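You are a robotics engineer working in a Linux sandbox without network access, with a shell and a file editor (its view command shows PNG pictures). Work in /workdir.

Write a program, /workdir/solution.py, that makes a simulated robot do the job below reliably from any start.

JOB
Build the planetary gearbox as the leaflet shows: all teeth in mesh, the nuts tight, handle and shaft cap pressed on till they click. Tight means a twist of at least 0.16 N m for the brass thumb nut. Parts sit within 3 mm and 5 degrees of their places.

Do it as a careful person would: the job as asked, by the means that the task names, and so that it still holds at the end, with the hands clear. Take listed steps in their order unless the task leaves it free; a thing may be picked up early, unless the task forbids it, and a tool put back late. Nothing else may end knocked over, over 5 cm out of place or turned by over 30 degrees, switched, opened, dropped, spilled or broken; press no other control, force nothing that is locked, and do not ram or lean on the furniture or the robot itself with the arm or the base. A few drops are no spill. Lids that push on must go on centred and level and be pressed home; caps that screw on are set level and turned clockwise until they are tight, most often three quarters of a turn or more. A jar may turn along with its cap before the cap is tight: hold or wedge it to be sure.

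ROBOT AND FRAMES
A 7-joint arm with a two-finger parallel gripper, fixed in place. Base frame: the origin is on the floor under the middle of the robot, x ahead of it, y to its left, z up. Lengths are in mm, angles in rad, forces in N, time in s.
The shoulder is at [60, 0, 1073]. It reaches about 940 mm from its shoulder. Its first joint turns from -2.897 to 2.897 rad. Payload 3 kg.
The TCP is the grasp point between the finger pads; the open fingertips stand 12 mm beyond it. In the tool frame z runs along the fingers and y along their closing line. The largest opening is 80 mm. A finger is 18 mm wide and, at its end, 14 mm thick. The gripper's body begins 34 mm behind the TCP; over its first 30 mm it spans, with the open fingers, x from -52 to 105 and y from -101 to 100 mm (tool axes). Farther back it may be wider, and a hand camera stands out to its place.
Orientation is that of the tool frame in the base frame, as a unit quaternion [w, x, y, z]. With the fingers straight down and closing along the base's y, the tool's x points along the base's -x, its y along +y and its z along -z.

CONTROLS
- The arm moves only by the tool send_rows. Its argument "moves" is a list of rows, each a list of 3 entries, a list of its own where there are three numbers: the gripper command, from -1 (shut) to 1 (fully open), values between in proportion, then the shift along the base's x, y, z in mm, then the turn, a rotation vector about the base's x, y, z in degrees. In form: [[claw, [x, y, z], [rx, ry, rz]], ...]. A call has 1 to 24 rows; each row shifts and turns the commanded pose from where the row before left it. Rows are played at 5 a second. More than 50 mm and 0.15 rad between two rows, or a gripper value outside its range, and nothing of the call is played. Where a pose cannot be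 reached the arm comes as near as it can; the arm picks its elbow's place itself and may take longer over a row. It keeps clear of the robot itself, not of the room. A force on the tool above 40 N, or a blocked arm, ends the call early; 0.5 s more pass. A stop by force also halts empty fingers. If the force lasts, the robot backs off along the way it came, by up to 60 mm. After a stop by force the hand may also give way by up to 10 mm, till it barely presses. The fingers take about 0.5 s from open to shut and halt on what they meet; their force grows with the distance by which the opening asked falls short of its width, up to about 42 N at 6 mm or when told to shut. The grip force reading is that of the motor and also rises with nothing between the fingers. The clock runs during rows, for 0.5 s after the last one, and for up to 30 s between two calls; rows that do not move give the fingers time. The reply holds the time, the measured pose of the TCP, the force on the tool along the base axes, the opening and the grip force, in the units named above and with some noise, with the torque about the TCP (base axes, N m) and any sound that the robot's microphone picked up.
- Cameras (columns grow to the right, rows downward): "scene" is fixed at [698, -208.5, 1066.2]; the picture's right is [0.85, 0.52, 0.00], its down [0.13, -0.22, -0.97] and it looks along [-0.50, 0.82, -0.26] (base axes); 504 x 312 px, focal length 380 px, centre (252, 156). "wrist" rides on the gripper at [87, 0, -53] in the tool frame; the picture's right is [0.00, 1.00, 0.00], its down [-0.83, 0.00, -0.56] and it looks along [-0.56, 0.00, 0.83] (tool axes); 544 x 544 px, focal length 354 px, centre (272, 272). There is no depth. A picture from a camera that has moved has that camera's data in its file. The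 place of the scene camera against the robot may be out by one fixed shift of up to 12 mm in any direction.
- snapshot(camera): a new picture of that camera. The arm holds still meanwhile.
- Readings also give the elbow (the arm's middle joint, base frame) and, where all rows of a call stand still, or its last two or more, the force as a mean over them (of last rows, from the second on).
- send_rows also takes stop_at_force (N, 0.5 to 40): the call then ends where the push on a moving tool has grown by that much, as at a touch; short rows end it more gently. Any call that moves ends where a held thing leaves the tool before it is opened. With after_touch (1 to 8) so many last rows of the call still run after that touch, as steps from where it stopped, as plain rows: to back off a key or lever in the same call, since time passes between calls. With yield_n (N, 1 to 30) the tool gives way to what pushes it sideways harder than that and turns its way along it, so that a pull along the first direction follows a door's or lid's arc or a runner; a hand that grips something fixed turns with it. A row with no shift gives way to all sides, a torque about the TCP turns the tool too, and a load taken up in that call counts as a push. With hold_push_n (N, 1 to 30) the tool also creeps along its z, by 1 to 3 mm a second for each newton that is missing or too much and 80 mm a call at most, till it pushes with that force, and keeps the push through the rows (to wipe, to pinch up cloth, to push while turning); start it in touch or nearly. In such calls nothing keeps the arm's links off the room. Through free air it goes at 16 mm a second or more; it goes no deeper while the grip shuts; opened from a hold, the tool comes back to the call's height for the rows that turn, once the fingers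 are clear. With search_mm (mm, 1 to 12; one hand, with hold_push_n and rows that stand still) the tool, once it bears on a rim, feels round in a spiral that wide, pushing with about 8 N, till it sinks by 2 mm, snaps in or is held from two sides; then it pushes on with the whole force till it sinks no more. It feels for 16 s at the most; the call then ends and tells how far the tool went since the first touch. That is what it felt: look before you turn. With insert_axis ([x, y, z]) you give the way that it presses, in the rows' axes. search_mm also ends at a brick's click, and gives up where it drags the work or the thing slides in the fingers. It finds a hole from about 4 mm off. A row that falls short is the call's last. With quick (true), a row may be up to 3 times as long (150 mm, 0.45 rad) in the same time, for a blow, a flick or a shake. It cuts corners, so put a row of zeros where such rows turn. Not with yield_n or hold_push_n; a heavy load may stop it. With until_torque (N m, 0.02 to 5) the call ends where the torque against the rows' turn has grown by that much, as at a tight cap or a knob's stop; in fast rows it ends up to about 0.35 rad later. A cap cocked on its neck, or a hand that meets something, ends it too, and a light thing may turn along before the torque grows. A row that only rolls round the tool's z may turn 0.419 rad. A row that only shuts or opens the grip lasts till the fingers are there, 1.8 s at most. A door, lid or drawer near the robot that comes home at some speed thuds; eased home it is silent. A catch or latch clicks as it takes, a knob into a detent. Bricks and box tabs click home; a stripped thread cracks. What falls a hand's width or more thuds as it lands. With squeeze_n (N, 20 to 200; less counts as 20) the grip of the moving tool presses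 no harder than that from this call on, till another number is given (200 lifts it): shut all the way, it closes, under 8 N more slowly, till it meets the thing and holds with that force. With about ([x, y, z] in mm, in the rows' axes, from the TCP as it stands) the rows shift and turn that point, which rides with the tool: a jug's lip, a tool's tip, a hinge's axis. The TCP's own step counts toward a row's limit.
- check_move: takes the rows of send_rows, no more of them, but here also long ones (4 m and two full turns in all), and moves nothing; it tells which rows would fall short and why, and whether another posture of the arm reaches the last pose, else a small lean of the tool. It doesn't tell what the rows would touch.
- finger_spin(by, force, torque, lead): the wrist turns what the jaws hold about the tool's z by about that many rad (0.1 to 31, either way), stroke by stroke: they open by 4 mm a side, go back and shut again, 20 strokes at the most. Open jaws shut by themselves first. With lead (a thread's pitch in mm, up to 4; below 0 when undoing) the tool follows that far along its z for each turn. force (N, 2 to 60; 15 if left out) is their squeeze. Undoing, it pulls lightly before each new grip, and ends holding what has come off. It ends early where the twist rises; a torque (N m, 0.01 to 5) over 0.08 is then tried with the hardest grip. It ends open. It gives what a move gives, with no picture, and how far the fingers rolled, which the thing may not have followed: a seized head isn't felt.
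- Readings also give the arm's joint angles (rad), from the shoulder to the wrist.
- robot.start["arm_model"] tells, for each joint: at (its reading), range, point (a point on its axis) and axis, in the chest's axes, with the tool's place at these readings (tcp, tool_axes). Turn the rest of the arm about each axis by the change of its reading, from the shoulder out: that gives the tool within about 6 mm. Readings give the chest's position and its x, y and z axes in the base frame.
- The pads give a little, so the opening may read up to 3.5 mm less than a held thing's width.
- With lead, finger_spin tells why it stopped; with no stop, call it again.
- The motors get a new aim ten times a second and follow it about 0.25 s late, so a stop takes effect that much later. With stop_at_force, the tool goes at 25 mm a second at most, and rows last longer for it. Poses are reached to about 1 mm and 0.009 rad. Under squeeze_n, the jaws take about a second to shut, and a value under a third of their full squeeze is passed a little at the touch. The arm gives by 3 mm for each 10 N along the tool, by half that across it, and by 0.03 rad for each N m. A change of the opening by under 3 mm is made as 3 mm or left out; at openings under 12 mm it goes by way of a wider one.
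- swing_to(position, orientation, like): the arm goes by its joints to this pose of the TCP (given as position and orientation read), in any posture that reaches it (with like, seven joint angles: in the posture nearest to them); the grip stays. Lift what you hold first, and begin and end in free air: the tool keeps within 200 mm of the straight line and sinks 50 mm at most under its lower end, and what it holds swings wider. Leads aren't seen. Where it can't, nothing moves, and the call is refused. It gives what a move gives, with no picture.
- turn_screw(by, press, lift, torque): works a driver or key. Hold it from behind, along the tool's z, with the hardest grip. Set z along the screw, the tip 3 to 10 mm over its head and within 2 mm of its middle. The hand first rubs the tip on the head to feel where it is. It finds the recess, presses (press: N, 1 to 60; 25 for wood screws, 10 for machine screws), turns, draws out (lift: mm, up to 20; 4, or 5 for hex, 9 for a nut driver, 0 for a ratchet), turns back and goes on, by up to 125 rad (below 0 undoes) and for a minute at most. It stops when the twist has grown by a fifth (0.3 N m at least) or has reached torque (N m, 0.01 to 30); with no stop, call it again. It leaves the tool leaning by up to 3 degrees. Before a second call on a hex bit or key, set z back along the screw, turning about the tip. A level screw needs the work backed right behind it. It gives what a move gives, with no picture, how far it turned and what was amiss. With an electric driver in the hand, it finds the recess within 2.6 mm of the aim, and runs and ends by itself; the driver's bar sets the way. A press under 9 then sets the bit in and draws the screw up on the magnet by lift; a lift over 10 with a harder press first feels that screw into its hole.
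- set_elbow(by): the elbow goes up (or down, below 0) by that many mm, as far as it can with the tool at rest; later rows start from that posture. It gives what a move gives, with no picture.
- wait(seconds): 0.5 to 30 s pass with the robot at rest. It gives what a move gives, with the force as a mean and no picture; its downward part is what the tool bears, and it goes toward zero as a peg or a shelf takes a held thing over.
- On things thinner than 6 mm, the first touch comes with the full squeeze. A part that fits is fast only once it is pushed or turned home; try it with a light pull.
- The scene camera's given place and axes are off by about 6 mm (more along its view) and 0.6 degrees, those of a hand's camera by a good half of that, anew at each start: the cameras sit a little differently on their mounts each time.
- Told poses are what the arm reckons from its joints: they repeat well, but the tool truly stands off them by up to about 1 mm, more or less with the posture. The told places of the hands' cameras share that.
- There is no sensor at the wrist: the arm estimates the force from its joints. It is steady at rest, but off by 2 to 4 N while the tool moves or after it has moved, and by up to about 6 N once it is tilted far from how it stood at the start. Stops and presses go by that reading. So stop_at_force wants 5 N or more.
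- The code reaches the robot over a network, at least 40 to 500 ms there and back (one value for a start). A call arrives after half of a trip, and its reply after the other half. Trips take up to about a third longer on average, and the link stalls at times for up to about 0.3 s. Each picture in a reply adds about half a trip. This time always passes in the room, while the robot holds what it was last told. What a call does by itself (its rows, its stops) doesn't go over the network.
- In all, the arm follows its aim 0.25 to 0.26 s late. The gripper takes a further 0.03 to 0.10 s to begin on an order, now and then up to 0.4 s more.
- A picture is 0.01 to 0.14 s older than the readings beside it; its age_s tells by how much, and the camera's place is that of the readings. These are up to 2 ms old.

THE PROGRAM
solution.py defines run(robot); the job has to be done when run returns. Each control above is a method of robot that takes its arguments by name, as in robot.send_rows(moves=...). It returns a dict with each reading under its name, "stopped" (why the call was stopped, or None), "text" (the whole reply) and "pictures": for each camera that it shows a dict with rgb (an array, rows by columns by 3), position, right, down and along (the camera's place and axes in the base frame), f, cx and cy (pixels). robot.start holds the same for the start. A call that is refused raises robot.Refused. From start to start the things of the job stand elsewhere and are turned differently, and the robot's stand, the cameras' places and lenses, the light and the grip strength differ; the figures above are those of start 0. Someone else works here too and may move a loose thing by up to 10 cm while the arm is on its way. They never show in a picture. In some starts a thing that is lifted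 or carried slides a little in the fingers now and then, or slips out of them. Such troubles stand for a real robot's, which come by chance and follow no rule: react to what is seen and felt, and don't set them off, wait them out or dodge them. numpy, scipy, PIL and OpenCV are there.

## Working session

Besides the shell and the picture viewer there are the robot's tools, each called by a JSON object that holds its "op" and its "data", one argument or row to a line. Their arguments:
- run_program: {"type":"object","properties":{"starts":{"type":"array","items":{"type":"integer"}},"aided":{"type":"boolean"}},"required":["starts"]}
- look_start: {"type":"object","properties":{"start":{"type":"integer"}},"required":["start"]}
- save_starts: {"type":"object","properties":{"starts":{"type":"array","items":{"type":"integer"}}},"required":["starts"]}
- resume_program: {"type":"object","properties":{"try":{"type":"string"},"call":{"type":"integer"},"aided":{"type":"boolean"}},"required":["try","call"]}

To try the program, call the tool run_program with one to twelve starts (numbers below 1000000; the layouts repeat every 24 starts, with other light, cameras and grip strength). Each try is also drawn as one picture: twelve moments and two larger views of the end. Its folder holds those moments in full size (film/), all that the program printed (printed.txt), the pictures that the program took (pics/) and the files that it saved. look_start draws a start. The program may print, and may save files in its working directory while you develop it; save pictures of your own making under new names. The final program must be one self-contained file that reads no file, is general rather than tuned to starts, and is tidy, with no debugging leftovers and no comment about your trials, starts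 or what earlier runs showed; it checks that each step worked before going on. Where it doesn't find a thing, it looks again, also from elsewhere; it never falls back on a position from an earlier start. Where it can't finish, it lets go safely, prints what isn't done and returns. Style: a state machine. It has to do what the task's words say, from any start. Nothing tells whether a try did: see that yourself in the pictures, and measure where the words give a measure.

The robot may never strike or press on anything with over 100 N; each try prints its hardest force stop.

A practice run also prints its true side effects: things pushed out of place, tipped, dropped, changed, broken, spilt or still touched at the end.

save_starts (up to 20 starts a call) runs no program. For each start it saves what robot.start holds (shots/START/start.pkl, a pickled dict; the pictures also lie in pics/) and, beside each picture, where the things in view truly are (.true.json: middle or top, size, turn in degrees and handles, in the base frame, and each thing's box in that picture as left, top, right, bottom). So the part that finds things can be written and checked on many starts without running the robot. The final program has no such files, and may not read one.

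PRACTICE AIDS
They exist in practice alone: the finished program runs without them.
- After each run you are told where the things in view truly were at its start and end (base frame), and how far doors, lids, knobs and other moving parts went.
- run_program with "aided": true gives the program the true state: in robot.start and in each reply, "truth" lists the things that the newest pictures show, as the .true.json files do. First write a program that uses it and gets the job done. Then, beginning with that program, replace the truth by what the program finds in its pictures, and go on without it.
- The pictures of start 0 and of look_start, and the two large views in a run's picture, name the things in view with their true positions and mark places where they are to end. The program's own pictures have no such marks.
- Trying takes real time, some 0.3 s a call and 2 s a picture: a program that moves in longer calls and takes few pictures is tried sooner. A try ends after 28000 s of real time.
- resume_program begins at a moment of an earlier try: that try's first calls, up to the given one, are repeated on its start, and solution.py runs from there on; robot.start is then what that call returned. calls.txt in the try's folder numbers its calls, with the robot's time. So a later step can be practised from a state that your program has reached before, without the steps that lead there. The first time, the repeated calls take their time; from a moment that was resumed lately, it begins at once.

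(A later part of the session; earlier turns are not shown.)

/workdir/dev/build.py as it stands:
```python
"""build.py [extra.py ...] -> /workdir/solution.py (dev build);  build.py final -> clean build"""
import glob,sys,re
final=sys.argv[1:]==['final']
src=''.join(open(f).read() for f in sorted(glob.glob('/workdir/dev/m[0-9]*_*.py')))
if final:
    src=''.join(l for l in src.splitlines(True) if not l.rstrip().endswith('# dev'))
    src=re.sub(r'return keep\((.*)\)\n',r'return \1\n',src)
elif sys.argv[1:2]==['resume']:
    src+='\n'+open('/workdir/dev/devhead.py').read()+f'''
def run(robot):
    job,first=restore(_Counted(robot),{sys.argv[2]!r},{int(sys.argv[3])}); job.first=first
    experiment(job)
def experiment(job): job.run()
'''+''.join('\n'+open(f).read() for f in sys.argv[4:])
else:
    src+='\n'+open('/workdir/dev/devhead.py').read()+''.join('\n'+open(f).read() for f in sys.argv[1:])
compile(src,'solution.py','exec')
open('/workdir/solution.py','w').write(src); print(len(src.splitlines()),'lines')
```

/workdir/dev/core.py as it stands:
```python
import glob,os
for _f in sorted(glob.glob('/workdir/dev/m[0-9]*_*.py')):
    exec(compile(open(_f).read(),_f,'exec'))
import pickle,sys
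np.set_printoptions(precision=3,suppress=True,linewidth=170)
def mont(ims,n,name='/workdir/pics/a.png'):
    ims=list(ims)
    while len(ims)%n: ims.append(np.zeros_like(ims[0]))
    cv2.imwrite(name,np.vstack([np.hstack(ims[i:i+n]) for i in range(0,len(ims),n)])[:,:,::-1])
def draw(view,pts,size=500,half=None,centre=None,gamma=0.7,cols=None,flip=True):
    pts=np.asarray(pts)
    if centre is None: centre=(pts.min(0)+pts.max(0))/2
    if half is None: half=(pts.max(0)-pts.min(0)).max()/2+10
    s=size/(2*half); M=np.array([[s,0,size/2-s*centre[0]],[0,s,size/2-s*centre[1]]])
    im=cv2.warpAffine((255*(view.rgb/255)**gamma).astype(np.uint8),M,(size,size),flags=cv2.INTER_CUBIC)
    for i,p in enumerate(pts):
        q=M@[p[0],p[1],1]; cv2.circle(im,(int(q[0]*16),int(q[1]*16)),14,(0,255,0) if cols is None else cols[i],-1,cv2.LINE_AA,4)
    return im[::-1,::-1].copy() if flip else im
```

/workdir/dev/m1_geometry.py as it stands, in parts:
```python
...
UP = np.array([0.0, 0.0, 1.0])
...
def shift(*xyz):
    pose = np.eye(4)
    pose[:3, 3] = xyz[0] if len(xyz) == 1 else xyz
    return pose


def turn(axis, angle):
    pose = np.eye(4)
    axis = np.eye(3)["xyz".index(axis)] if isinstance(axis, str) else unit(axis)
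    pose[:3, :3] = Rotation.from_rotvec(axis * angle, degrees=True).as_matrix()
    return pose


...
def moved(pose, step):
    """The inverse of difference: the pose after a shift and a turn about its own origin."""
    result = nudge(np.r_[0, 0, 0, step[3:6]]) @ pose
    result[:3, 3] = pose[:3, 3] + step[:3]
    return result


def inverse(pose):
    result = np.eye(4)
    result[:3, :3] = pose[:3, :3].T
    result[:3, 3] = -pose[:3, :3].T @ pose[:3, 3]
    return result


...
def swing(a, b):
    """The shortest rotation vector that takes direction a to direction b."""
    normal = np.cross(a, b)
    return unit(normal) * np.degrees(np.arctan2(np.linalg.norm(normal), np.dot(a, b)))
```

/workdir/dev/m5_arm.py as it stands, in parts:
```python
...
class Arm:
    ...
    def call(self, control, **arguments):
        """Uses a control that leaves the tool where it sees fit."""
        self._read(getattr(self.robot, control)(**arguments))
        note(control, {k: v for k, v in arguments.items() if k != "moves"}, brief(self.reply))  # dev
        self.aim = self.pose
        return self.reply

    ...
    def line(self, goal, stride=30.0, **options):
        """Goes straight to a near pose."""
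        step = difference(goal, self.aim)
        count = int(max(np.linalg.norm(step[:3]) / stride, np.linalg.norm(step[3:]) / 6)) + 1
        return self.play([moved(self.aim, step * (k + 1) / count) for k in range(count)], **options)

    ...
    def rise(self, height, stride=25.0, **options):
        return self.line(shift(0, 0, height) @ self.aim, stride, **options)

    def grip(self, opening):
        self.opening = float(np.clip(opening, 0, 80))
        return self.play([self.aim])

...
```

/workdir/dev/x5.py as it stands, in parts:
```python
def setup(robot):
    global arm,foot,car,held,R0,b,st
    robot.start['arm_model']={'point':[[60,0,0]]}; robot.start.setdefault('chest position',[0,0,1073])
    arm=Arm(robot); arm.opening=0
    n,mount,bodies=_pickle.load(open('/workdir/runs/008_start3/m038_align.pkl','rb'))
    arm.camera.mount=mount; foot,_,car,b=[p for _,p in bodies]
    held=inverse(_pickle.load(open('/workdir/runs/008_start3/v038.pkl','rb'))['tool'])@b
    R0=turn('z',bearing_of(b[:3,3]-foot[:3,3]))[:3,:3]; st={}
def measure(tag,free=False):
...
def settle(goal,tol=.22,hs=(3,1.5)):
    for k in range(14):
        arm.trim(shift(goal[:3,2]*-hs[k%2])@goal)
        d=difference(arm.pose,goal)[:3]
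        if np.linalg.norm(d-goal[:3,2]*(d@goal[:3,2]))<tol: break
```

```bash
cd /workdir; R=$(ls -t runs | head -1); echo $R; grep "^M" runs/$R/log.txt | sed 's/np.float64//g'
```

```text
017_start3
M start carrier [-0.1  0.   0.2] [-0.1 -0.2  0.1] 0.73 b-pin [ 0.09 -0.14  4.37] tilt [0.2 0.3 0. ] 0.73 F [-0.2  1.5  1.7] defl [0. 0. 0.]
M shaft [ 32.9   -9.07 -30.1 ]
M hover carrier [-0.   0.2  0. ] [-0.  -0.3  0. ] 0.77 b-pin [ 0.23 -0.38  3.11] tilt [-0.1 -0.6  0. ] 0.72 F [ 1.6 -0.5  0.4] defl [-0.1 -0.   0.5]
M low carrier [-0.5  0.2 -0. ] [ 0.1 -0.4  0.1] 0.75 b-pin [ 0.51 -0.22 -2.37] tilt [ 0.3 -0.3  0. ] 0.71 F [ 0.1 -0.5  1.1] defl [-0.6  0.1  0.1]
M tipped carrier [-0.9  0.4  2.3] [ 0.1 10.   0.1] 0.74 b-pin [ 0.36 -0.16 -3.01] tilt [-0.1 11.1  0. ] 0.78 F [3.7 0.9 2.3] defl [-1.2  0.7  1.8]
M posts [array([ -8., -64., -39.]), array([ 25.,  59., -40.]), array([113., -31., -18.])] [ 45.74 -12.66 -45.47]
M 4.5 carrier [-0.7  0.6  2.3] [ 0.2 11.4 -0.3] 0.72 b-pin [ 0.4  -0.18 -3.39] tilt [-0.2 11.   0. ] 0.77 F [3.2 1.3 3.8] defl [-0.6  0.4  2.5]
M 6.5 carrier [-0.7  0.6  2.4] [-0.  11.6 -0.1] 0.73 b-pin [ 0.46 -0.2  -3.53] tilt [-0.2 10.9  0. ] 0.78 F [ 5.2 -0.5  4.5] defl [-0.1  0.5  4.2]
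M 8.5 carrier [-0.9  0.3  2.5] [-0.4 12.6  0.4] 0.74 b-pin [ 0.38 -0.18 -3.75] tilt [-0.2 10.1  0. ] 0.76 F [ 8.3 -0.5  6.8] defl [0.4 0.7 5.4]
M 10.5 carrier [-0.9  0.3  2.5] [-0.3 12.9  0.4] 0.75 b-pin [ 0.49 -0.21 -3.96] tilt [-0.2  9.9  0. ] 0.75 F [7.5 0.2 9.3] defl [0.9 0.7 7. ]
M 12.5 carrier [-1.   0.2  2.6] [-0.1 13.1  0.2] 0.74 b-pin [ 0.6  -0.28 -4.13] tilt [-0.3  9.8  0. ] 0.74 F [ 5.1  1.5 12.8] defl [1.3 0.7 8.7]
M 14.5 carrier [-0.8  0.4  2.7] [ 0.5 13.2 -0.3] 0.72 b-pin [ 0.5  -0.26 -4.33] tilt [-0.1  9.5  0. ] 0.74 F [ 6.2  2.7 13.5] defl [1.7 0.3 9.9]
M 16.5 carrier [-1.1  0.4  2.6] [ 0.1 13.2 -0.6] 0.71 b-pin [ 0.63 -0.3  -4.88] tilt [-0.4  9.1  0. ] 0.74 F [ 7.3  1.8 14.6] defl [ 1.7  0.1 11. ]
M 18.5 carrier [-0.9  0.5  2.6] [ 0.2 13.3 -0.8] 0.72 b-pin [ 0.62 -0.26 -5.43] tilt [-0.4  8.9  0. ] 0.7 F [ 6.5  2.2 17.1] defl [ 1.9 -0.1 12.4]
M 20.5 carrier [-0.7  0.5  2.6] [ 0.5 13.  -1.1] 0.66 b-pin [ 0.67 -0.34 -6.89] tilt [-0.7  8.8  0. ] 0.72 F [ 5.   2.3 17.8] defl [ 2.3 -0.3 12.4]
M 22.5 carrier [-1.   0.1  2.1] [ 0.1 12.3 -0.8] 0.44 b-pin [ 1.11 -0.58 -7.62] tilt [-0.6  9.2  0. ] 0.73 F [ 4.6  2.1 18.4] defl [ 2.6 -0.6 13.3]
M 24.5 carrier [-0.2  0.2  1.4] [ 0.3  8.5 -0.1] 0.35 b-pin [  0.94  -0.81 -10.61] tilt [-0.4  9.6  0. ] 0.76 F [ 7.8  0.1 17.2] defl [ 2.7 -0.7 13.8]
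M 26.5 carrier [-0.7 -0.1  2. ] [ 0.6  9.3 -0.3] 0.35 b-pin [  1.17  -0.84 -11.68] tilt [-0.5  9.7  0. ] 0.75 F [ 6.   0.7 19.1] defl [ 2.8 -0.8 14.6]
M 28.5 carrier [-0.1 -0.1  1.3] [ 0.1  8.5 -0.7] 0.34 b-pin [  0.87  -0.86 -11.98] tilt [-0.9  9.8  0. ] 0.75 F [ 4.3  3.3 23. ] defl [ 3.2 -1.  16.1]
M 30.5 carrier [-0.4 -0.2  1.9] [ 1.1  8.6 -0.6] 0.32 b-pin [  1.24  -0.89 -12.26] tilt [-1.2 10.   0. ] 0.75 F [ 1.1  5.5 25.6] defl [ 3.6 -1.1 17.6]
M 32.5 carrier [-0.3 -0.1  1.8] [ 0.4  9.1 -1.1] 0.32 b-pin [  1.1   -1.11 -11.99] tilt [-1.5 10.2  0. ] 0.71 F [ 0.1  5.4 28.9] defl [ 4.1 -1.4 19.1]
M 34.5 carrier [ 0.2 -0.7  1.1] [ 2.1  8.1 -0.6] 0.29 b-pin [  1.15  -0.91 -12.35] tilt [-1.7 10.4  0. ] 0.71 F [ 0.2  6.9 31. ] defl [ 4.5 -1.7 20.9]
M open carrier [0.7 0.1 0.4] [ 1.6  1.  -0.6] 0.25 b-pin [  0.21   0.1  -10.99] tilt [ 3.7 -2.5  0. ] 0.35 F [0.6 0.3 2. ] defl [ 4.4 -2.2 21. ]
M up carrier [-0.9  0.3  1.3] [-0.6  6.1 -2.4] 0.4 b-pin [  1.13  -1.11 -10.75] tilt [-3.5  3.8  0. ] 0.66 F [1.8 0.7 1.7] defl [-2.2 -0.4  1.9]
```

```bash
cd /workdir; cat > dev/x6.py <<'E'
def run(robot):
    setup(robot)
    pin,B=measure('start')
    goal=moved(shift(pin[:3,3]-B[:3,3])@B,np.r_[0,0,0,swing(B[:3,2],UP)])@inverse(held)
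    c=shift(pin[:3,3]); goal=c@turn('z',-12)@inverse(c)@goal
    arm.line(shift(0,0,4)@goal)
    settle(goal,.35); pin,B=measure('hover')
    arm.line(shift(0,0,goal[2,3]-2.2-arm.pose[2,3])@arm.aim,1.5); measure('low')
    for f in (10,18,24,30,30):
        r=arm.call('send_rows',moves=[[-1,[0,0,0],[0,0,0]]]*10,hold_push_n=f); measure((f,round(arm.pose[2,3]-goal[2,3],1)))
    arm.grip(26); measure('open',True)
    arm.rise(30,5); measure('up',True)
E
python dev/build.py dev/x5.py dev/x6.py
```

```text
1949 lines
```

{"op": "resume_program", "data": {
  "try": "008_start3",
  "call": 117
}}

```text
start 3: the program ran to its end; ended at 224 s after 22 calls; force stops 0; side effects: none; picture: runs/018_start3/film.png
truly, at the start (base frame, mm): gearbox foot middle [491.0, 598.0, 783.0], turned 53.0 degrees; thrust collar middle [248.0, 583.0, 752.0], turned 166.0 degrees; planet carrier middle [368.0, 705.0, 760.0], turned 122.0 degrees; ring gear middle [256.0, 844.0, 755.0], turned 145.0 degrees; planet bearing middle [158.0, 780.0, 755.0], turned -45.0 degrees; planet gear middle [91.0, 747.0, 760.0], turned -19.0 degrees; planet bearing middle [197.0, 741.0, 755.0], turned -45.0 degrees; planet gear middle [168.0, 677.0, 760.0], turned -45.0 degrees; planet bearing middle [235.0, 702.0, 755.0], turned -45.0 degrees; planet gear middle [221.0, 624.0, 760.0], turned -45.0 degrees; sun gear middle [675.0, 543.0, 773.0], turned 140.0 degrees; gearbox bridge middle [731.0, 402.0, 758.0], turned -41.0 degrees; spacer sleeve middle [552.0, 335.0, 755.0], turned -135.0 degrees; spacer sleeve middle [591.0, 459.0, 755.0], turned 74.0 degrees; spacer sleeve middle [497.0, 394.0, 755.0], turned 125.0 degrees; gearbox crank middle [668.0, 287.0, 760.0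], turned -41.0 degrees
truly, at the end (base frame, mm): gearbox foot middle [491.0, 598.0, 783.0], turned 53.0 degrees; thrust collar middle [490.0, 598.0, 756.0], turned -5.0 degrees; planet carrier middle [497.0, 594.0, 773.0], turned 51.0 degrees; ring gear middle [256.0, 844.0, 755.0], turned 145.0 degrees; planet gear middle [91.0, 747.0, 760.0], turned -19.0 degrees; planet bearing middle [497.0, 636.0, 778.0], turned -92.0 degrees; planet gear middle [168.0, 677.0, 760.0], turned -45.0 degrees; planet bearing middle [235.0, 702.0, 755.0], turned -45.0 degrees; planet gear middle [221.0, 624.0, 760.0], turned -45.0 degrees; sun gear middle [675.0, 543.0, 773.0], turned 140.0 degrees; gearbox bridge middle [731.0, 402.0, 758.0], turned -41.0 degrees; spacer sleeve middle [552.0, 335.0, 755.0], turned -135.0 degrees; spacer sleeve middle [591.0, 459.0, 755.0], turned 74.0 degrees; spacer sleeve middle [497.0, 394.0, 755.0], turned 125.0 degrees; gearbox crank middle [668.0, 287.0, 760.0], turned -41.0 degrees; brass thumb nut middle [493.0, 310.0, 754.0], turned -149.0 degrees
```

```bash
cd /workdir; R=$(ls -t runs | head -1); echo $R; grep -E "^M|hold" runs/$R/log.txt | sed 's/np.float64//g' | cut -c1-330;  python dev/rv.py $R 3 4 5 7 8 9 -n
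```

```text
018_start3
M start carrier [-0.1  0.   0.2] [-0.1 -0.2  0.1] 0.73 b-pin [ 0.09 -0.14  4.37] tilt [0.2 0.3 0. ] 0.73 F [-0.2  1.5  1.7] defl [0. 0. 0.]
M hover carrier [0.1 0.3 0.3] [-0.1 -0.2  0. ] 0.7 b-pin [ 0.65 -0.79  3.47] tilt [-0.4 -1.2  0. ] 0.73 F [-2.3  0.6  0.7] defl [-0.3 -0.2 -0.1]
M low carrier [-0.4  0.3  0.3] [-0.2  0.4 -0.2] 0.69 b-pin [ 0.55 -0.66 -2.3 ] tilt [-0.1 -0.6  0. ] 0.74 F [-0.1  0.4  0.9] defl [-0.1 -0.1 -0.7]
send_rows {'hold_push_n': 10} t207.5 p[495.1, 635.9, 786.5] F[-0.2, 3.8, 9.8] T[0.14, -0.01, -0.1] gap20.7 q7 0.35 mean force: [0.11, 3.91, 6.41]
M (10, (-9.5)) carrier [-0.9  0.3  2.4] [ 0.1 13.4 -1. ] 0.65 b-pin [ 0.34 -0.41 -2.53] tilt [-0.1 -1.2  0. ] 0.75 F [3.8 0.6 9.8] defl [0. 0. 0.]
send_rows {'hold_push_n': 18} t210.5 p[496.8, 636.1, 783.4] F[-1.3, -1.7, 18.2] T[0.18, 0.01, -0.07] gap20.7 q7 0.35 mean force: [-1.28, -0.86, 16.39]
M (18, (-12.6)) carrier [-1.  -0.5  1.6] [ 0.1 12.4 -1.1] 0.44 b-pin [ 2.22 -1.4  -4.29] tilt [1.7 1.2 0. ] 0.56 F [-1.8  1.1 18.2] defl [0. 0. 0.]
send_rows {'hold_push_n': 24} t213.4 p[497.3, 636.3, 778.8] F[-2.8, -1.7, 23.3] T[0.12, -0.12, -0.03] gap20.5 q7 0.35 mean force: [-2.11, -1.24, 21.89]
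M (24, (-17.2)) carrier [-0.8 -0.9  1.5] [ 0.1 12.1 -1.2] 0.4 b-pin [ 3.8  -2.22 -8.71] tilt [3.2 2.5 0. ] 0.22 F [-2.   2.6 23.3] defl [0. 0. 0.]
send_rows {'hold_push_n': 30} t216.4 p[498.8, 635.9, 773.7] F[-2.9, -3.8, 30.8] T[-0.37, -0.12, 0.07] gap20.7 q7 0.35 mean force: [-2.94, -3.03, 27.67]
M (30, (-22.3)) carrier [0.7 0.7 0.3] [ 0.5  3.4 -0.1] 0.18 b-pin [  4.67  -5.3  -18.17] tilt [4.9 1.5 0. ] 0.25 F [-4.1  2.4 30.8] defl [0. 0. 0.]
send_rows {'hold_push_n': 30} t219.4 p[498.8, 635.9, 773.7] F[-2.3, -3.0, 29.2] T[-0.35, -0.15, 0.1] gap20.5 q7 0.35 mean force: [-2.48, -3.22, 29.78]
M (30, (-22.3)) carrier [0.6 0.6 0.3] [ 0.2  3.5 -0.4] 0.19 b-pin [  4.75  -5.1  -17.97] tilt [4.4 4.1 0. ] 0.28 F [-3.2  1.9 29.2] defl [0. 0. 0.]
M open carrier [-1.2 -0.3  1. ] [-0.   3.4 -0.3] 0.2 b-pin [ 0.66 -1.   -9.24] tilt [-0.9  5.   0. ] 0.3 F [ 0.5 -0.5  2.6] defl [ 0.1 -0.1  0.7]
M up carrier [-0.3  0.5  1.3] [ 0.8  3.9 -0.1] 0.41 b-pin [ 1.19 -0.98 -7.84] tilt [5.1 5.  0. ] 0.73 F [-0.6  1.7  1. ] defl [ -2.6   3.1 -18.6]
```

View /workdir/pics/a.png

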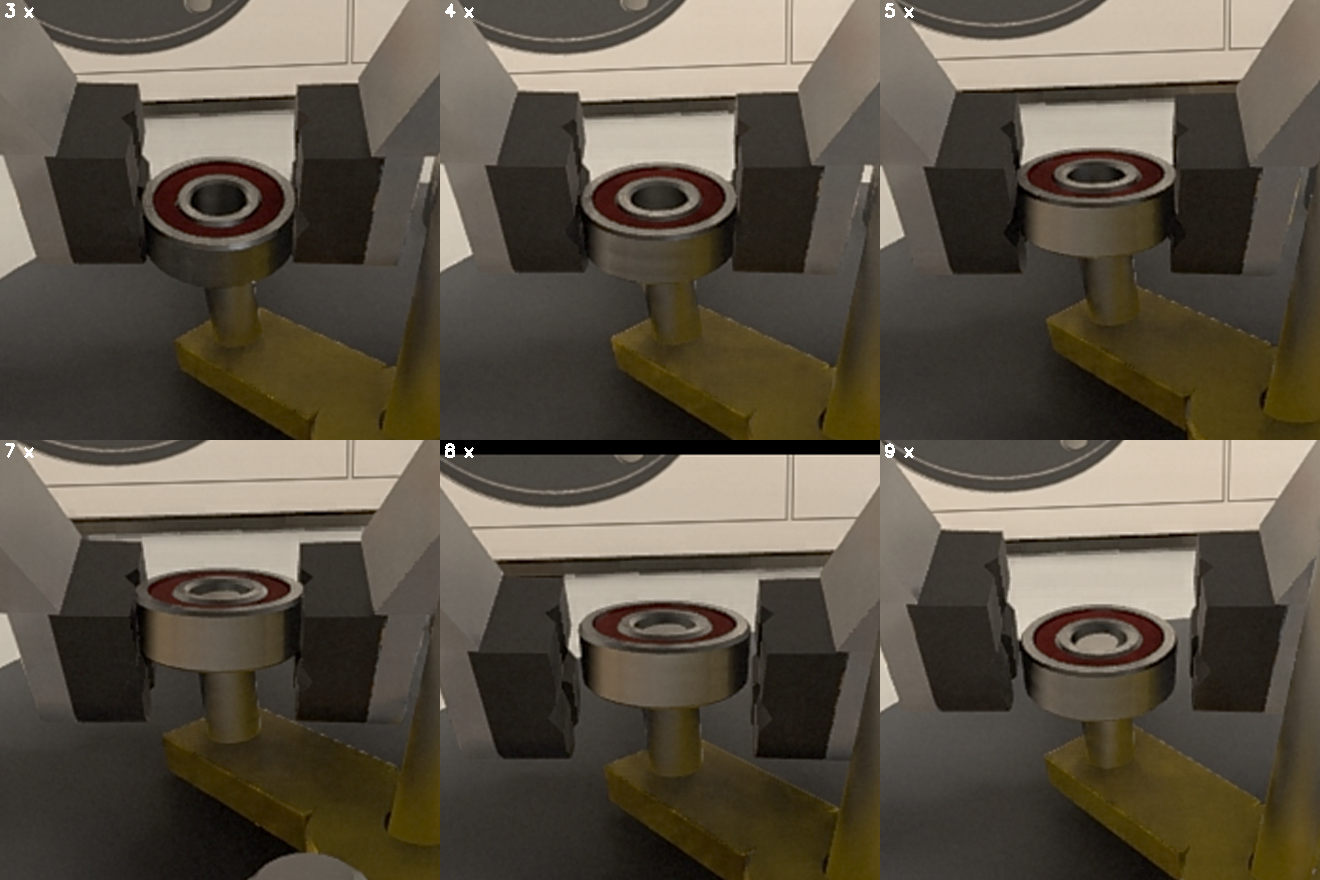

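```bash
cd /workdir; ls; ls dev; wc -l dev/*.py
```

```text
dev
pics
runs
shots
solution.py
start0
build.py
cal0.pkl
colstat.py
core.py
devhead.py
fit0.pkl
label.py
labels.pkl
lib0.py
m1_geometry.py
m2_shape.py
m3_parts.py
m4_vision.py
m4b_search.py
m4c_clutter.py
m5_arm.py
m6_plan.py
m7_job.py
mont.py
rv.py
shapefit.py
t1.py
t10.py
t11.py
t12.py
t13.py
t14.py
t15.py
t2.py
t3.py
t4.py
t5.py
t6.py
t7.py
t8.py
t9.py
x1.py
x2.py
x3.py
x4.py
x5.py
x6.py
    18 dev/build.py
    31 dev/colstat.py
    18 dev/core.py
    55 dev/devhead.py
    33 dev/label.py
    31 dev/lib0.py
    99 dev/m1_geometry.py
   125 dev/m2_shape.py
   137 dev/m3_parts.py
   275 dev/m4_vision.py
   132 dev/m4b_search.py
    84 dev/m4c_clutter.py
   122 dev/m5_arm.py
   188 dev/m6_plan.py
   690 dev/m7_job.py
     6 dev/mont.py
    27 dev/rv.py
    47 dev/shapefit.py
    12 dev/t1.py
    19 dev/t10.py
    22 dev/t11.py
    22 dev/t12.py
    26 dev/t13.py
    16 dev/t14.py
    11 dev/t15.py
    26 dev/t2.py
    15 dev/t3.py
    40 dev/t4.py
    35 dev/t5.py
    15 dev/t6.py
    18 dev/t7.py
    24 dev/t8.py
    16 dev/t9.py
    27 dev/x1.py
   126 dev/x2.py
     4 dev/x3.py
    16 dev/x4.py
    27 dev/x5.py
    12 dev/x6.py
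  2647 total
```

```bash
cd /workdir; cat dev/m5_arm.py; cat dev/m6_plan.py
```

```text
# ----------------------------------------------------------------------------------------------
# The arm.
# ----------------------------------------------------------------------------------------------

FINGERS_DOWN = np.diag([-1.0, 1.0, -1.0, 1.0])
FINGERTIP = 12.0


def hand(position, yaw, lean=0.0):
    """A pose of the tool whose camera looks toward yaw, with the fingers leant that way."""
    return shift(position) @ turn("z", yaw) @ turn("y", -lean) @ FINGERS_DOWN


class Arm:
    """Moves the tool between poses and keeps the newest readings."""

    def __init__(self, robot):
        self.robot, self.camera = robot, Camera()
        self.shoulder = np.add(robot.start["chest position"], robot.start["arm_model"]["point"][0])
        self._read(robot.start)
        self.aim, self.opening = self.pose, 80.0

    def _read(self, reply):
        self.reply, self.sound = reply, str(reply.get("sound") or "")
        self.pose = shift(reply["position"])
        self.pose[:3, :3] = Rotation.from_quat(np.roll(reply["orientation"], -1)).as_matrix()
        self.gap, self.force = reply["finger_gap"], np.array(reply["force"], float)

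    def call(self, control, **arguments):
        """Uses a control that leaves the tool where it sees fit."""
        self._read(getattr(self.robot, control)(**arguments))
        note(control, {k: v for k, v in arguments.items() if k != "moves"}, brief(self.reply))  # dev
        self.aim = self.pose
        return self.reply

    def look(self):
        return keep(View(self.robot.snapshot(camera="wrist")["pictures"]["wrist"], self.camera, self.gap))

    def play(self, poses, **options):
        """Sends the tool through the poses. Tells whether it came to the last one unhindered."""
        for first in range(0, len(poses), 24):
            chunk = poses[first:first + 24]
            steps = [difference(pose, before) for before, pose in zip([self.aim] + chunk, chunk)]
            self.call("send_rows", moves=[[self.opening / 40 - 1, s[:3].tolist(), s[3:].tolist()] for s in steps], **options)
            error = difference(chunk[-1], self.pose)
            note("   miss", error.round(2))  # dev
            if self.reply["stopped"] or np.linalg.norm(error[:3]) > 25 or np.linalg.norm(error[3:]) > 3:
                return False
            self.aim = chunk[-1]
        return True

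    def line(self, goal, stride=30.0, **options):
        """Goes straight to a near pose."""
        step = difference(goal, self.aim)
        count = int(max(np.linalg.norm(step[:3]) / stride, np.linalg.norm(step[3:]) / 6)) + 1
        return self.play([moved(self.aim, step * (k + 1) / count) for k in range(count)], **options)

    def trim(self, goal, stride=30.0, **options):
        """Like line, but makes up for the distance by which the tool now stands off its aim."""
        return self.line(moved(self.aim, difference(goal, self.pose)), stride, **options)

    def rise(self, height, stride=25.0, **options):
        return self.line(shift(0, 0, height) @ self.aim, stride, **options)

    def grip(self, opening):
        self.opening = float(np.clip(opening, 0, 80))
        return self.play([self.aim])

    def bearing(self, point):
        return bearing_of(point - self.shoulder)

    def range(self, point):
        return apart(point, self.shoulder)

    def around(self, distance, bearing, height):
        return np.r_[self.shoulder[:2], 0] + polar(distance, bearing, height)

    def posture(self, pose):
        """A pose as range, bearing, height, the wrist's roll and the tool's lean."""
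        position = pose[:3, 3]
        local = turn("z", -self.bearing(position)) @ pose
        lean = swing(-UP, local[:3, 2])
        roll = yaw_of(nudge(np.r_[0, 0, 0, -lean]) @ local @ FINGERS_DOWN)
        return np.r_[self.range(position), self.bearing(position), position[2], 45 + wrap(roll - 45), lean[:2]]

    def pose_of(self, posture):
        return (shift(self.around(*posture[:3])) @ turn("z", posture[1]) @ nudge(np.r_[0, 0, 0, posture[4:], 0])
                @ hand(np.zeros(3), posture[3]))

    def slack(self, pose):
        """How many mm the arm has to spare at a pose, and how many degrees of the wrist's roll."""
        wrist = apply(pose, [0, 0, -207]) - self.shoulder
        along = wrist @ pose[:3, 2]
        across = np.linalg.norm(wrist - along * pose[:3, 2])
        return 719 - np.hypot(along, across - 88), 164 - abs(self.posture(pose)[3] - 45)

    def within_reach(self, pose, spare=6):
        """The pose, drawn in toward the shoulder as far as the arm needs it."""
        inward = shift(polar(-2, self.bearing(pose[:3, 3])))
        while self.slack(pose)[0] < spare and self.range(pose[:3, 3]) > 400:
            pose = inward @ pose
        return pose

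    def route(self, start, goal):
        """Poses that lead round the shoulder from one pose to another, close enough to be rows."""
        a, b = self.posture(start), self.posture(goal)
        change = np.abs(b - a)
        length = np.hypot(np.hypot(change[0], change[2]), np.radians(change[1]) * max(a[0], b[0]))
        angle = np.hypot(abs(b[1] + b[3] - a[1] - a[3]), np.linalg.norm(change[4:])) + 0.5 * change[1]
        count = int(max(length / 32, angle / 7.5)) + 1
        return [self.pose_of(a + (b - a) * k / count) for k in range(count + 1)]

    def follow(self, corners):
        """Goes through the poses, with more put in where they lie too far apart."""
        poses = []
        for a, b in zip([self.aim] + corners, corners):
            step = difference(b, a)
            count = int(np.ceil(max(np.linalg.norm(step[:3]) / 36, np.linalg.norm(step[3:]) / 8) - 0.001))
            poses += [moved(a, step * (k + 1) / count) for k in range(count)]
        return self.play(poses)


# ----------------------------------------------------------------------------------------------
# The gearbox: the leaflet's steps, and where everything on the foot now stands.
# ----------------------------------------------------------------------------------------------

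class Step:
    """A part's seat in the foot's frame. Entry is the height at which the part first meets what it goes onto.

    The seat lies at a radius and an angle from the axis, counted from the host part if it rides on one.
    The part's own turn is its phase, and ratio times the carrier's angle.
    """

    def __init__(self, name, height, entry, radius=0.0, angle=0.0, host=None, ratio=0, phase=0.0):
        self.kind, self.height, self.entry = KINDS[name], height, entry
        self.radius, self.angle, self.host, self.ratio, self.phase = radius, angle, host, ratio, phase

    @property
    def depth(self):
        return self.entry - self.height


class Gearbox:
    """The foot and the parts that are seated on it."""

    def __init__(self, foot):
        self.foot, self.angle, self.done = foot, 60.0, 0
        self.carrier = Step("carrier", 20, 86, ratio=1)
        self.sun = Step("sun", 26, 86, ratio=4, phase=30)
        self.crank = Step("crank", 63.5, 76, ratio=4)
        self.steps = [
            Step("collar", 12, 86), self.carrier,
            *(Step("bearing", 26, 44, PIN_RADIUS, a, self.carrier) for a in THIRDS),
            Step("ring", 26, 73),
            *(Step("planet", 26, 44, PIN_RADIUS, a, self.carrier, -2, 15) for a in THIRDS),
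            self.sun,
            *(Step("sleeve", 40, 73, POST_RADIUS, a) for a in THIRDS),
            Step("bridge", 54, 76),
            *(Step("nut", 62, 73, POST_RADIUS, a) for a in THIRDS),
            self.crank, Step("cap", 76, 86), Step("handle", 73.5, 87.5, CRANK_RADIUS, 0, self.crank)]

    @property
    def step(self):
        return self.steps[self.done]

    @property
    def seated(self):
        return self.steps[:self.done]

    def seat(self, step, twist=0.0):
        host = step.host.phase + step.host.ratio * self.angle if step.host else 0
        return (self.foot @ shift(polar(step.radius, step.angle + host, step.height))
                @ turn("z", step.phase + step.ratio * self.angle + twist))

    def twists(self):
        """The turns at which the next part fits its seat, each with a cost where it differs from the leaflet's picture."""
        step = self.step
        if step is self.carrier:
            return [(twist, 25 * (twist % 120 > 0)) for twist in range(0, 360, 30)]
        if step is self.sun:
            return [(twist, 3 * (twist % 60 > 0)) for twist in range(0, 360, 30)]
        if step is self.crank:
            step.phase = self.sun.phase
            return [(twist, 6 * (abs(wrap(step.phase + 4 * self.angle + twist - 30, 120)) > 30)) for twist in range(0, 360, 60)]
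        return [(twist, 0) for twist in range(0, 360, step.kind.period or 15)]

    def bodies(self):
        return [(FOOT, self.foot)] + [(step.kind.shape, self.seat(step)) for step in self.seated]

    def add(self, pose):
        """Notes that the next part is seated, at this pose."""
        step = self.step
        twist = yaw_of(inverse(self.seat(step)) @ pose)
        if step is self.carrier:
            self.angle += wrap(twist, 120)
        elif step.ratio:
            step.phase += twist
        self.done += 1

    def measure(self, views, others=()):
        """Fits the foot and all that turns on it to the views. Tells whether they are where they were thought to be."""
        if self._fit(views, others):
            return True
        self._find_turns(views, others)
        return self._fit(views, others)

    def _fit(self, views, others):
        gears = [step for step in self.seated if step.ratio and step is not self.carrier]
        foot, angle, phases = self.foot, self.angle, [step.phase for step in gears]

        def bodies(value):
            self.foot, self.angle = moved(foot, value[:6]), angle + value[6]
            for step, phase, change in zip(gears, phases, value[7:]):
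                step.phase = phase + change
            return self.bodies()
        sigma = [1.5, 1.5, 0.4, 0.05, 0.05, 0.7, 2] + [3] * len(gears)
        value, shares, counts = fit_bodies(bodies, sigma, views, others, 6, 350)
        turning = [k + 1 for k, step in enumerate(self.seated) if step.ratio and counts[k + 1] > 60]
        good = shares[0] > 0.33 and (not turning or np.average(shares[turning], weights=counts[turning]) > 0.3)
        good = good and (self.crank not in self.seated or shares[self.steps.index(self.crank) + 1] > 0.3)
        note("BOX", good, value.round(2), shares.round(2))  # dev
        bodies(value * good)
        return good

    def _find_turns(self, views, others):
        """Looks for the foot's place and for the carrier's and the crank's turn over a wider range."""
        turns = [self.foot @ turn("z", a) for a in range(-6, 7, 2)]
        self.foot, _ = best_of(FOOT, turns, grid(8, 1), views, [*self.bodies()[1:], *others])

        def score(steps):
            bodies = self.bodies()
            return sum(scan(shape, [pose], np.zeros((1, 3)), views, [*bodies[:k], *bodies[k + 1:], *others])[0, 0]
                       for k, (shape, pose) in enumerate(bodies) if k and self.steps[k - 1] in steps)
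        for owner, name, changes, steps in (
                (self, "angle", np.arange(-60, 60, 2), [s for s in self.seated if s.ratio in (1, -2)]),
                (self.crank, "phase", np.arange(-180, 180, 3), [s for s in self.seated if s is self.crank])):
            start, scores = getattr(owner, name), []
            for change in changes if steps else [0]:
                setattr(owner, name, start + change)
                scores.append((score(steps) - 0.0003 * abs(change), change))
            setattr(owner, name, start + max(scores)[1])


# ----------------------------------------------------------------------------------------------
# Room for the hand.
# ----------------------------------------------------------------------------------------------

BODY_BOXES = np.array([
    [(-20, -101, -48), (20, 101, -32)], [(-32, -101, -140), (32, 101, -48)], [(-53, -30, -140), (-30, 30, -41)],
    [(70, -18, -140), (110, 18, -36)], [(0, -18, -140), (70, 18, -62)], [(-60, -60, -300), (60, 60, -140)]], float)


def finger_boxes(opening):
    """The fingers as boxes in the tool frame, each from its low corner to its high one."""
    half, boxes = opening / 2, []
    for width, thickness, z0, z1 in ((9, 14, -6, FINGERTIP), (10.5, 22, -18, -6), (10.5, 32, -34, -18)):
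        boxes += [[(-width, half, z0), (width, half + thickness, z1)], [(-width, -half - thickness, z0), (width, -half, z1)]]
    return np.array(boxes, float)


def hand_boxes(opening):
    return np.vstack([BODY_BOXES, finger_boxes(opening)])


def box_round(shape, pose):
    points = apply(pose, shape.cloud)
    return np.array([[points.min(0), points.max(0)]])


def underside(tool, boxes):
    """The height of the boxes' lowest corner."""
    return float(tool[2, 3] + np.minimum(boxes[:, 0] * tool[2, :3], boxes[:, 1] * tool[2, :3]).sum(1).min())


def overlap(tool, boxes, points, margin):
    """How far the tool has to rise for its boxes, widened by a margin, to stand above all the points."""
    points = points[(points[:, 2] > underside(tool, boxes) - 25) & (np.abs(points[:, :2] - tool[:2, 3]).max(1) < 280)]
    local, up = apply(inverse(tool), points), tool[2, :3] + 1e-9
    worst = -25.0
    for low, high in boxes:
        a, b = (low - [margin, margin, 0] - local) / up, (high + [margin, margin, 0] - local) / up
        enter, leave = np.minimum(a, b).max(1), np.maximum(a, b).min(1)
        worst = max(worst, np.max(-enter[enter < leave], initial=worst))
    return float(worst)


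def cloud(bodies):
    return np.vstack([np.zeros((0, 3))] + [apply(pose, shape.cloud) for shape, pose in bodies])


def grasps(kind, pose):
    """Poses of the tool that hold a part, each with the part's width there."""
    for point, yaw, width in kind.grips:
        for lean in (0,) if kind.shape is NUT else (0, 8, -8, 15, -15, 22, -22, -30):
            tool = pose @ shift(0, 0, 9 * abs(np.sin(np.radians(lean)))) @ hand(point, yaw, lean) @ shift(0, 0, -FINGERTIP)
            if tool[2, 2] < -0.8 and abs(tool[2, 1]) < 0.35:
                yield tool, width
    if kind.period <= 60 and tilt_of(pose) > 25:
        shape, heading = kind.shape, bearing_of(pose[:3, 2])
        headings = range(0, 360, 30) if tilt_of(pose) > 165 else (heading, heading + 180)
        for height, yaw, lean in itertools.product(shape.top * np.array([0.5, 0.65]), headings, (-45, -38, -25, 0, 15, 23)):
            point = apply(pose, [0, 0, height])
            tool = hand(point, yaw, lean) @ shift(0, 0, -4)
            tool = shift(0, 0, max(0, lowest(shape, pose) + 1.5 - underside(tool, finger_boxes(20)))) @ tool
            x, _, z = apply(inverse(tool), point)
            if abs(x) < 7.5 and z < 10.5:
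                band = shape.cloud[np.abs(shape.cloud[:, 2] - height) < 11]
                yield tool, 2 * np.hypot(band[:, 0], band[:, 1]).max()
```

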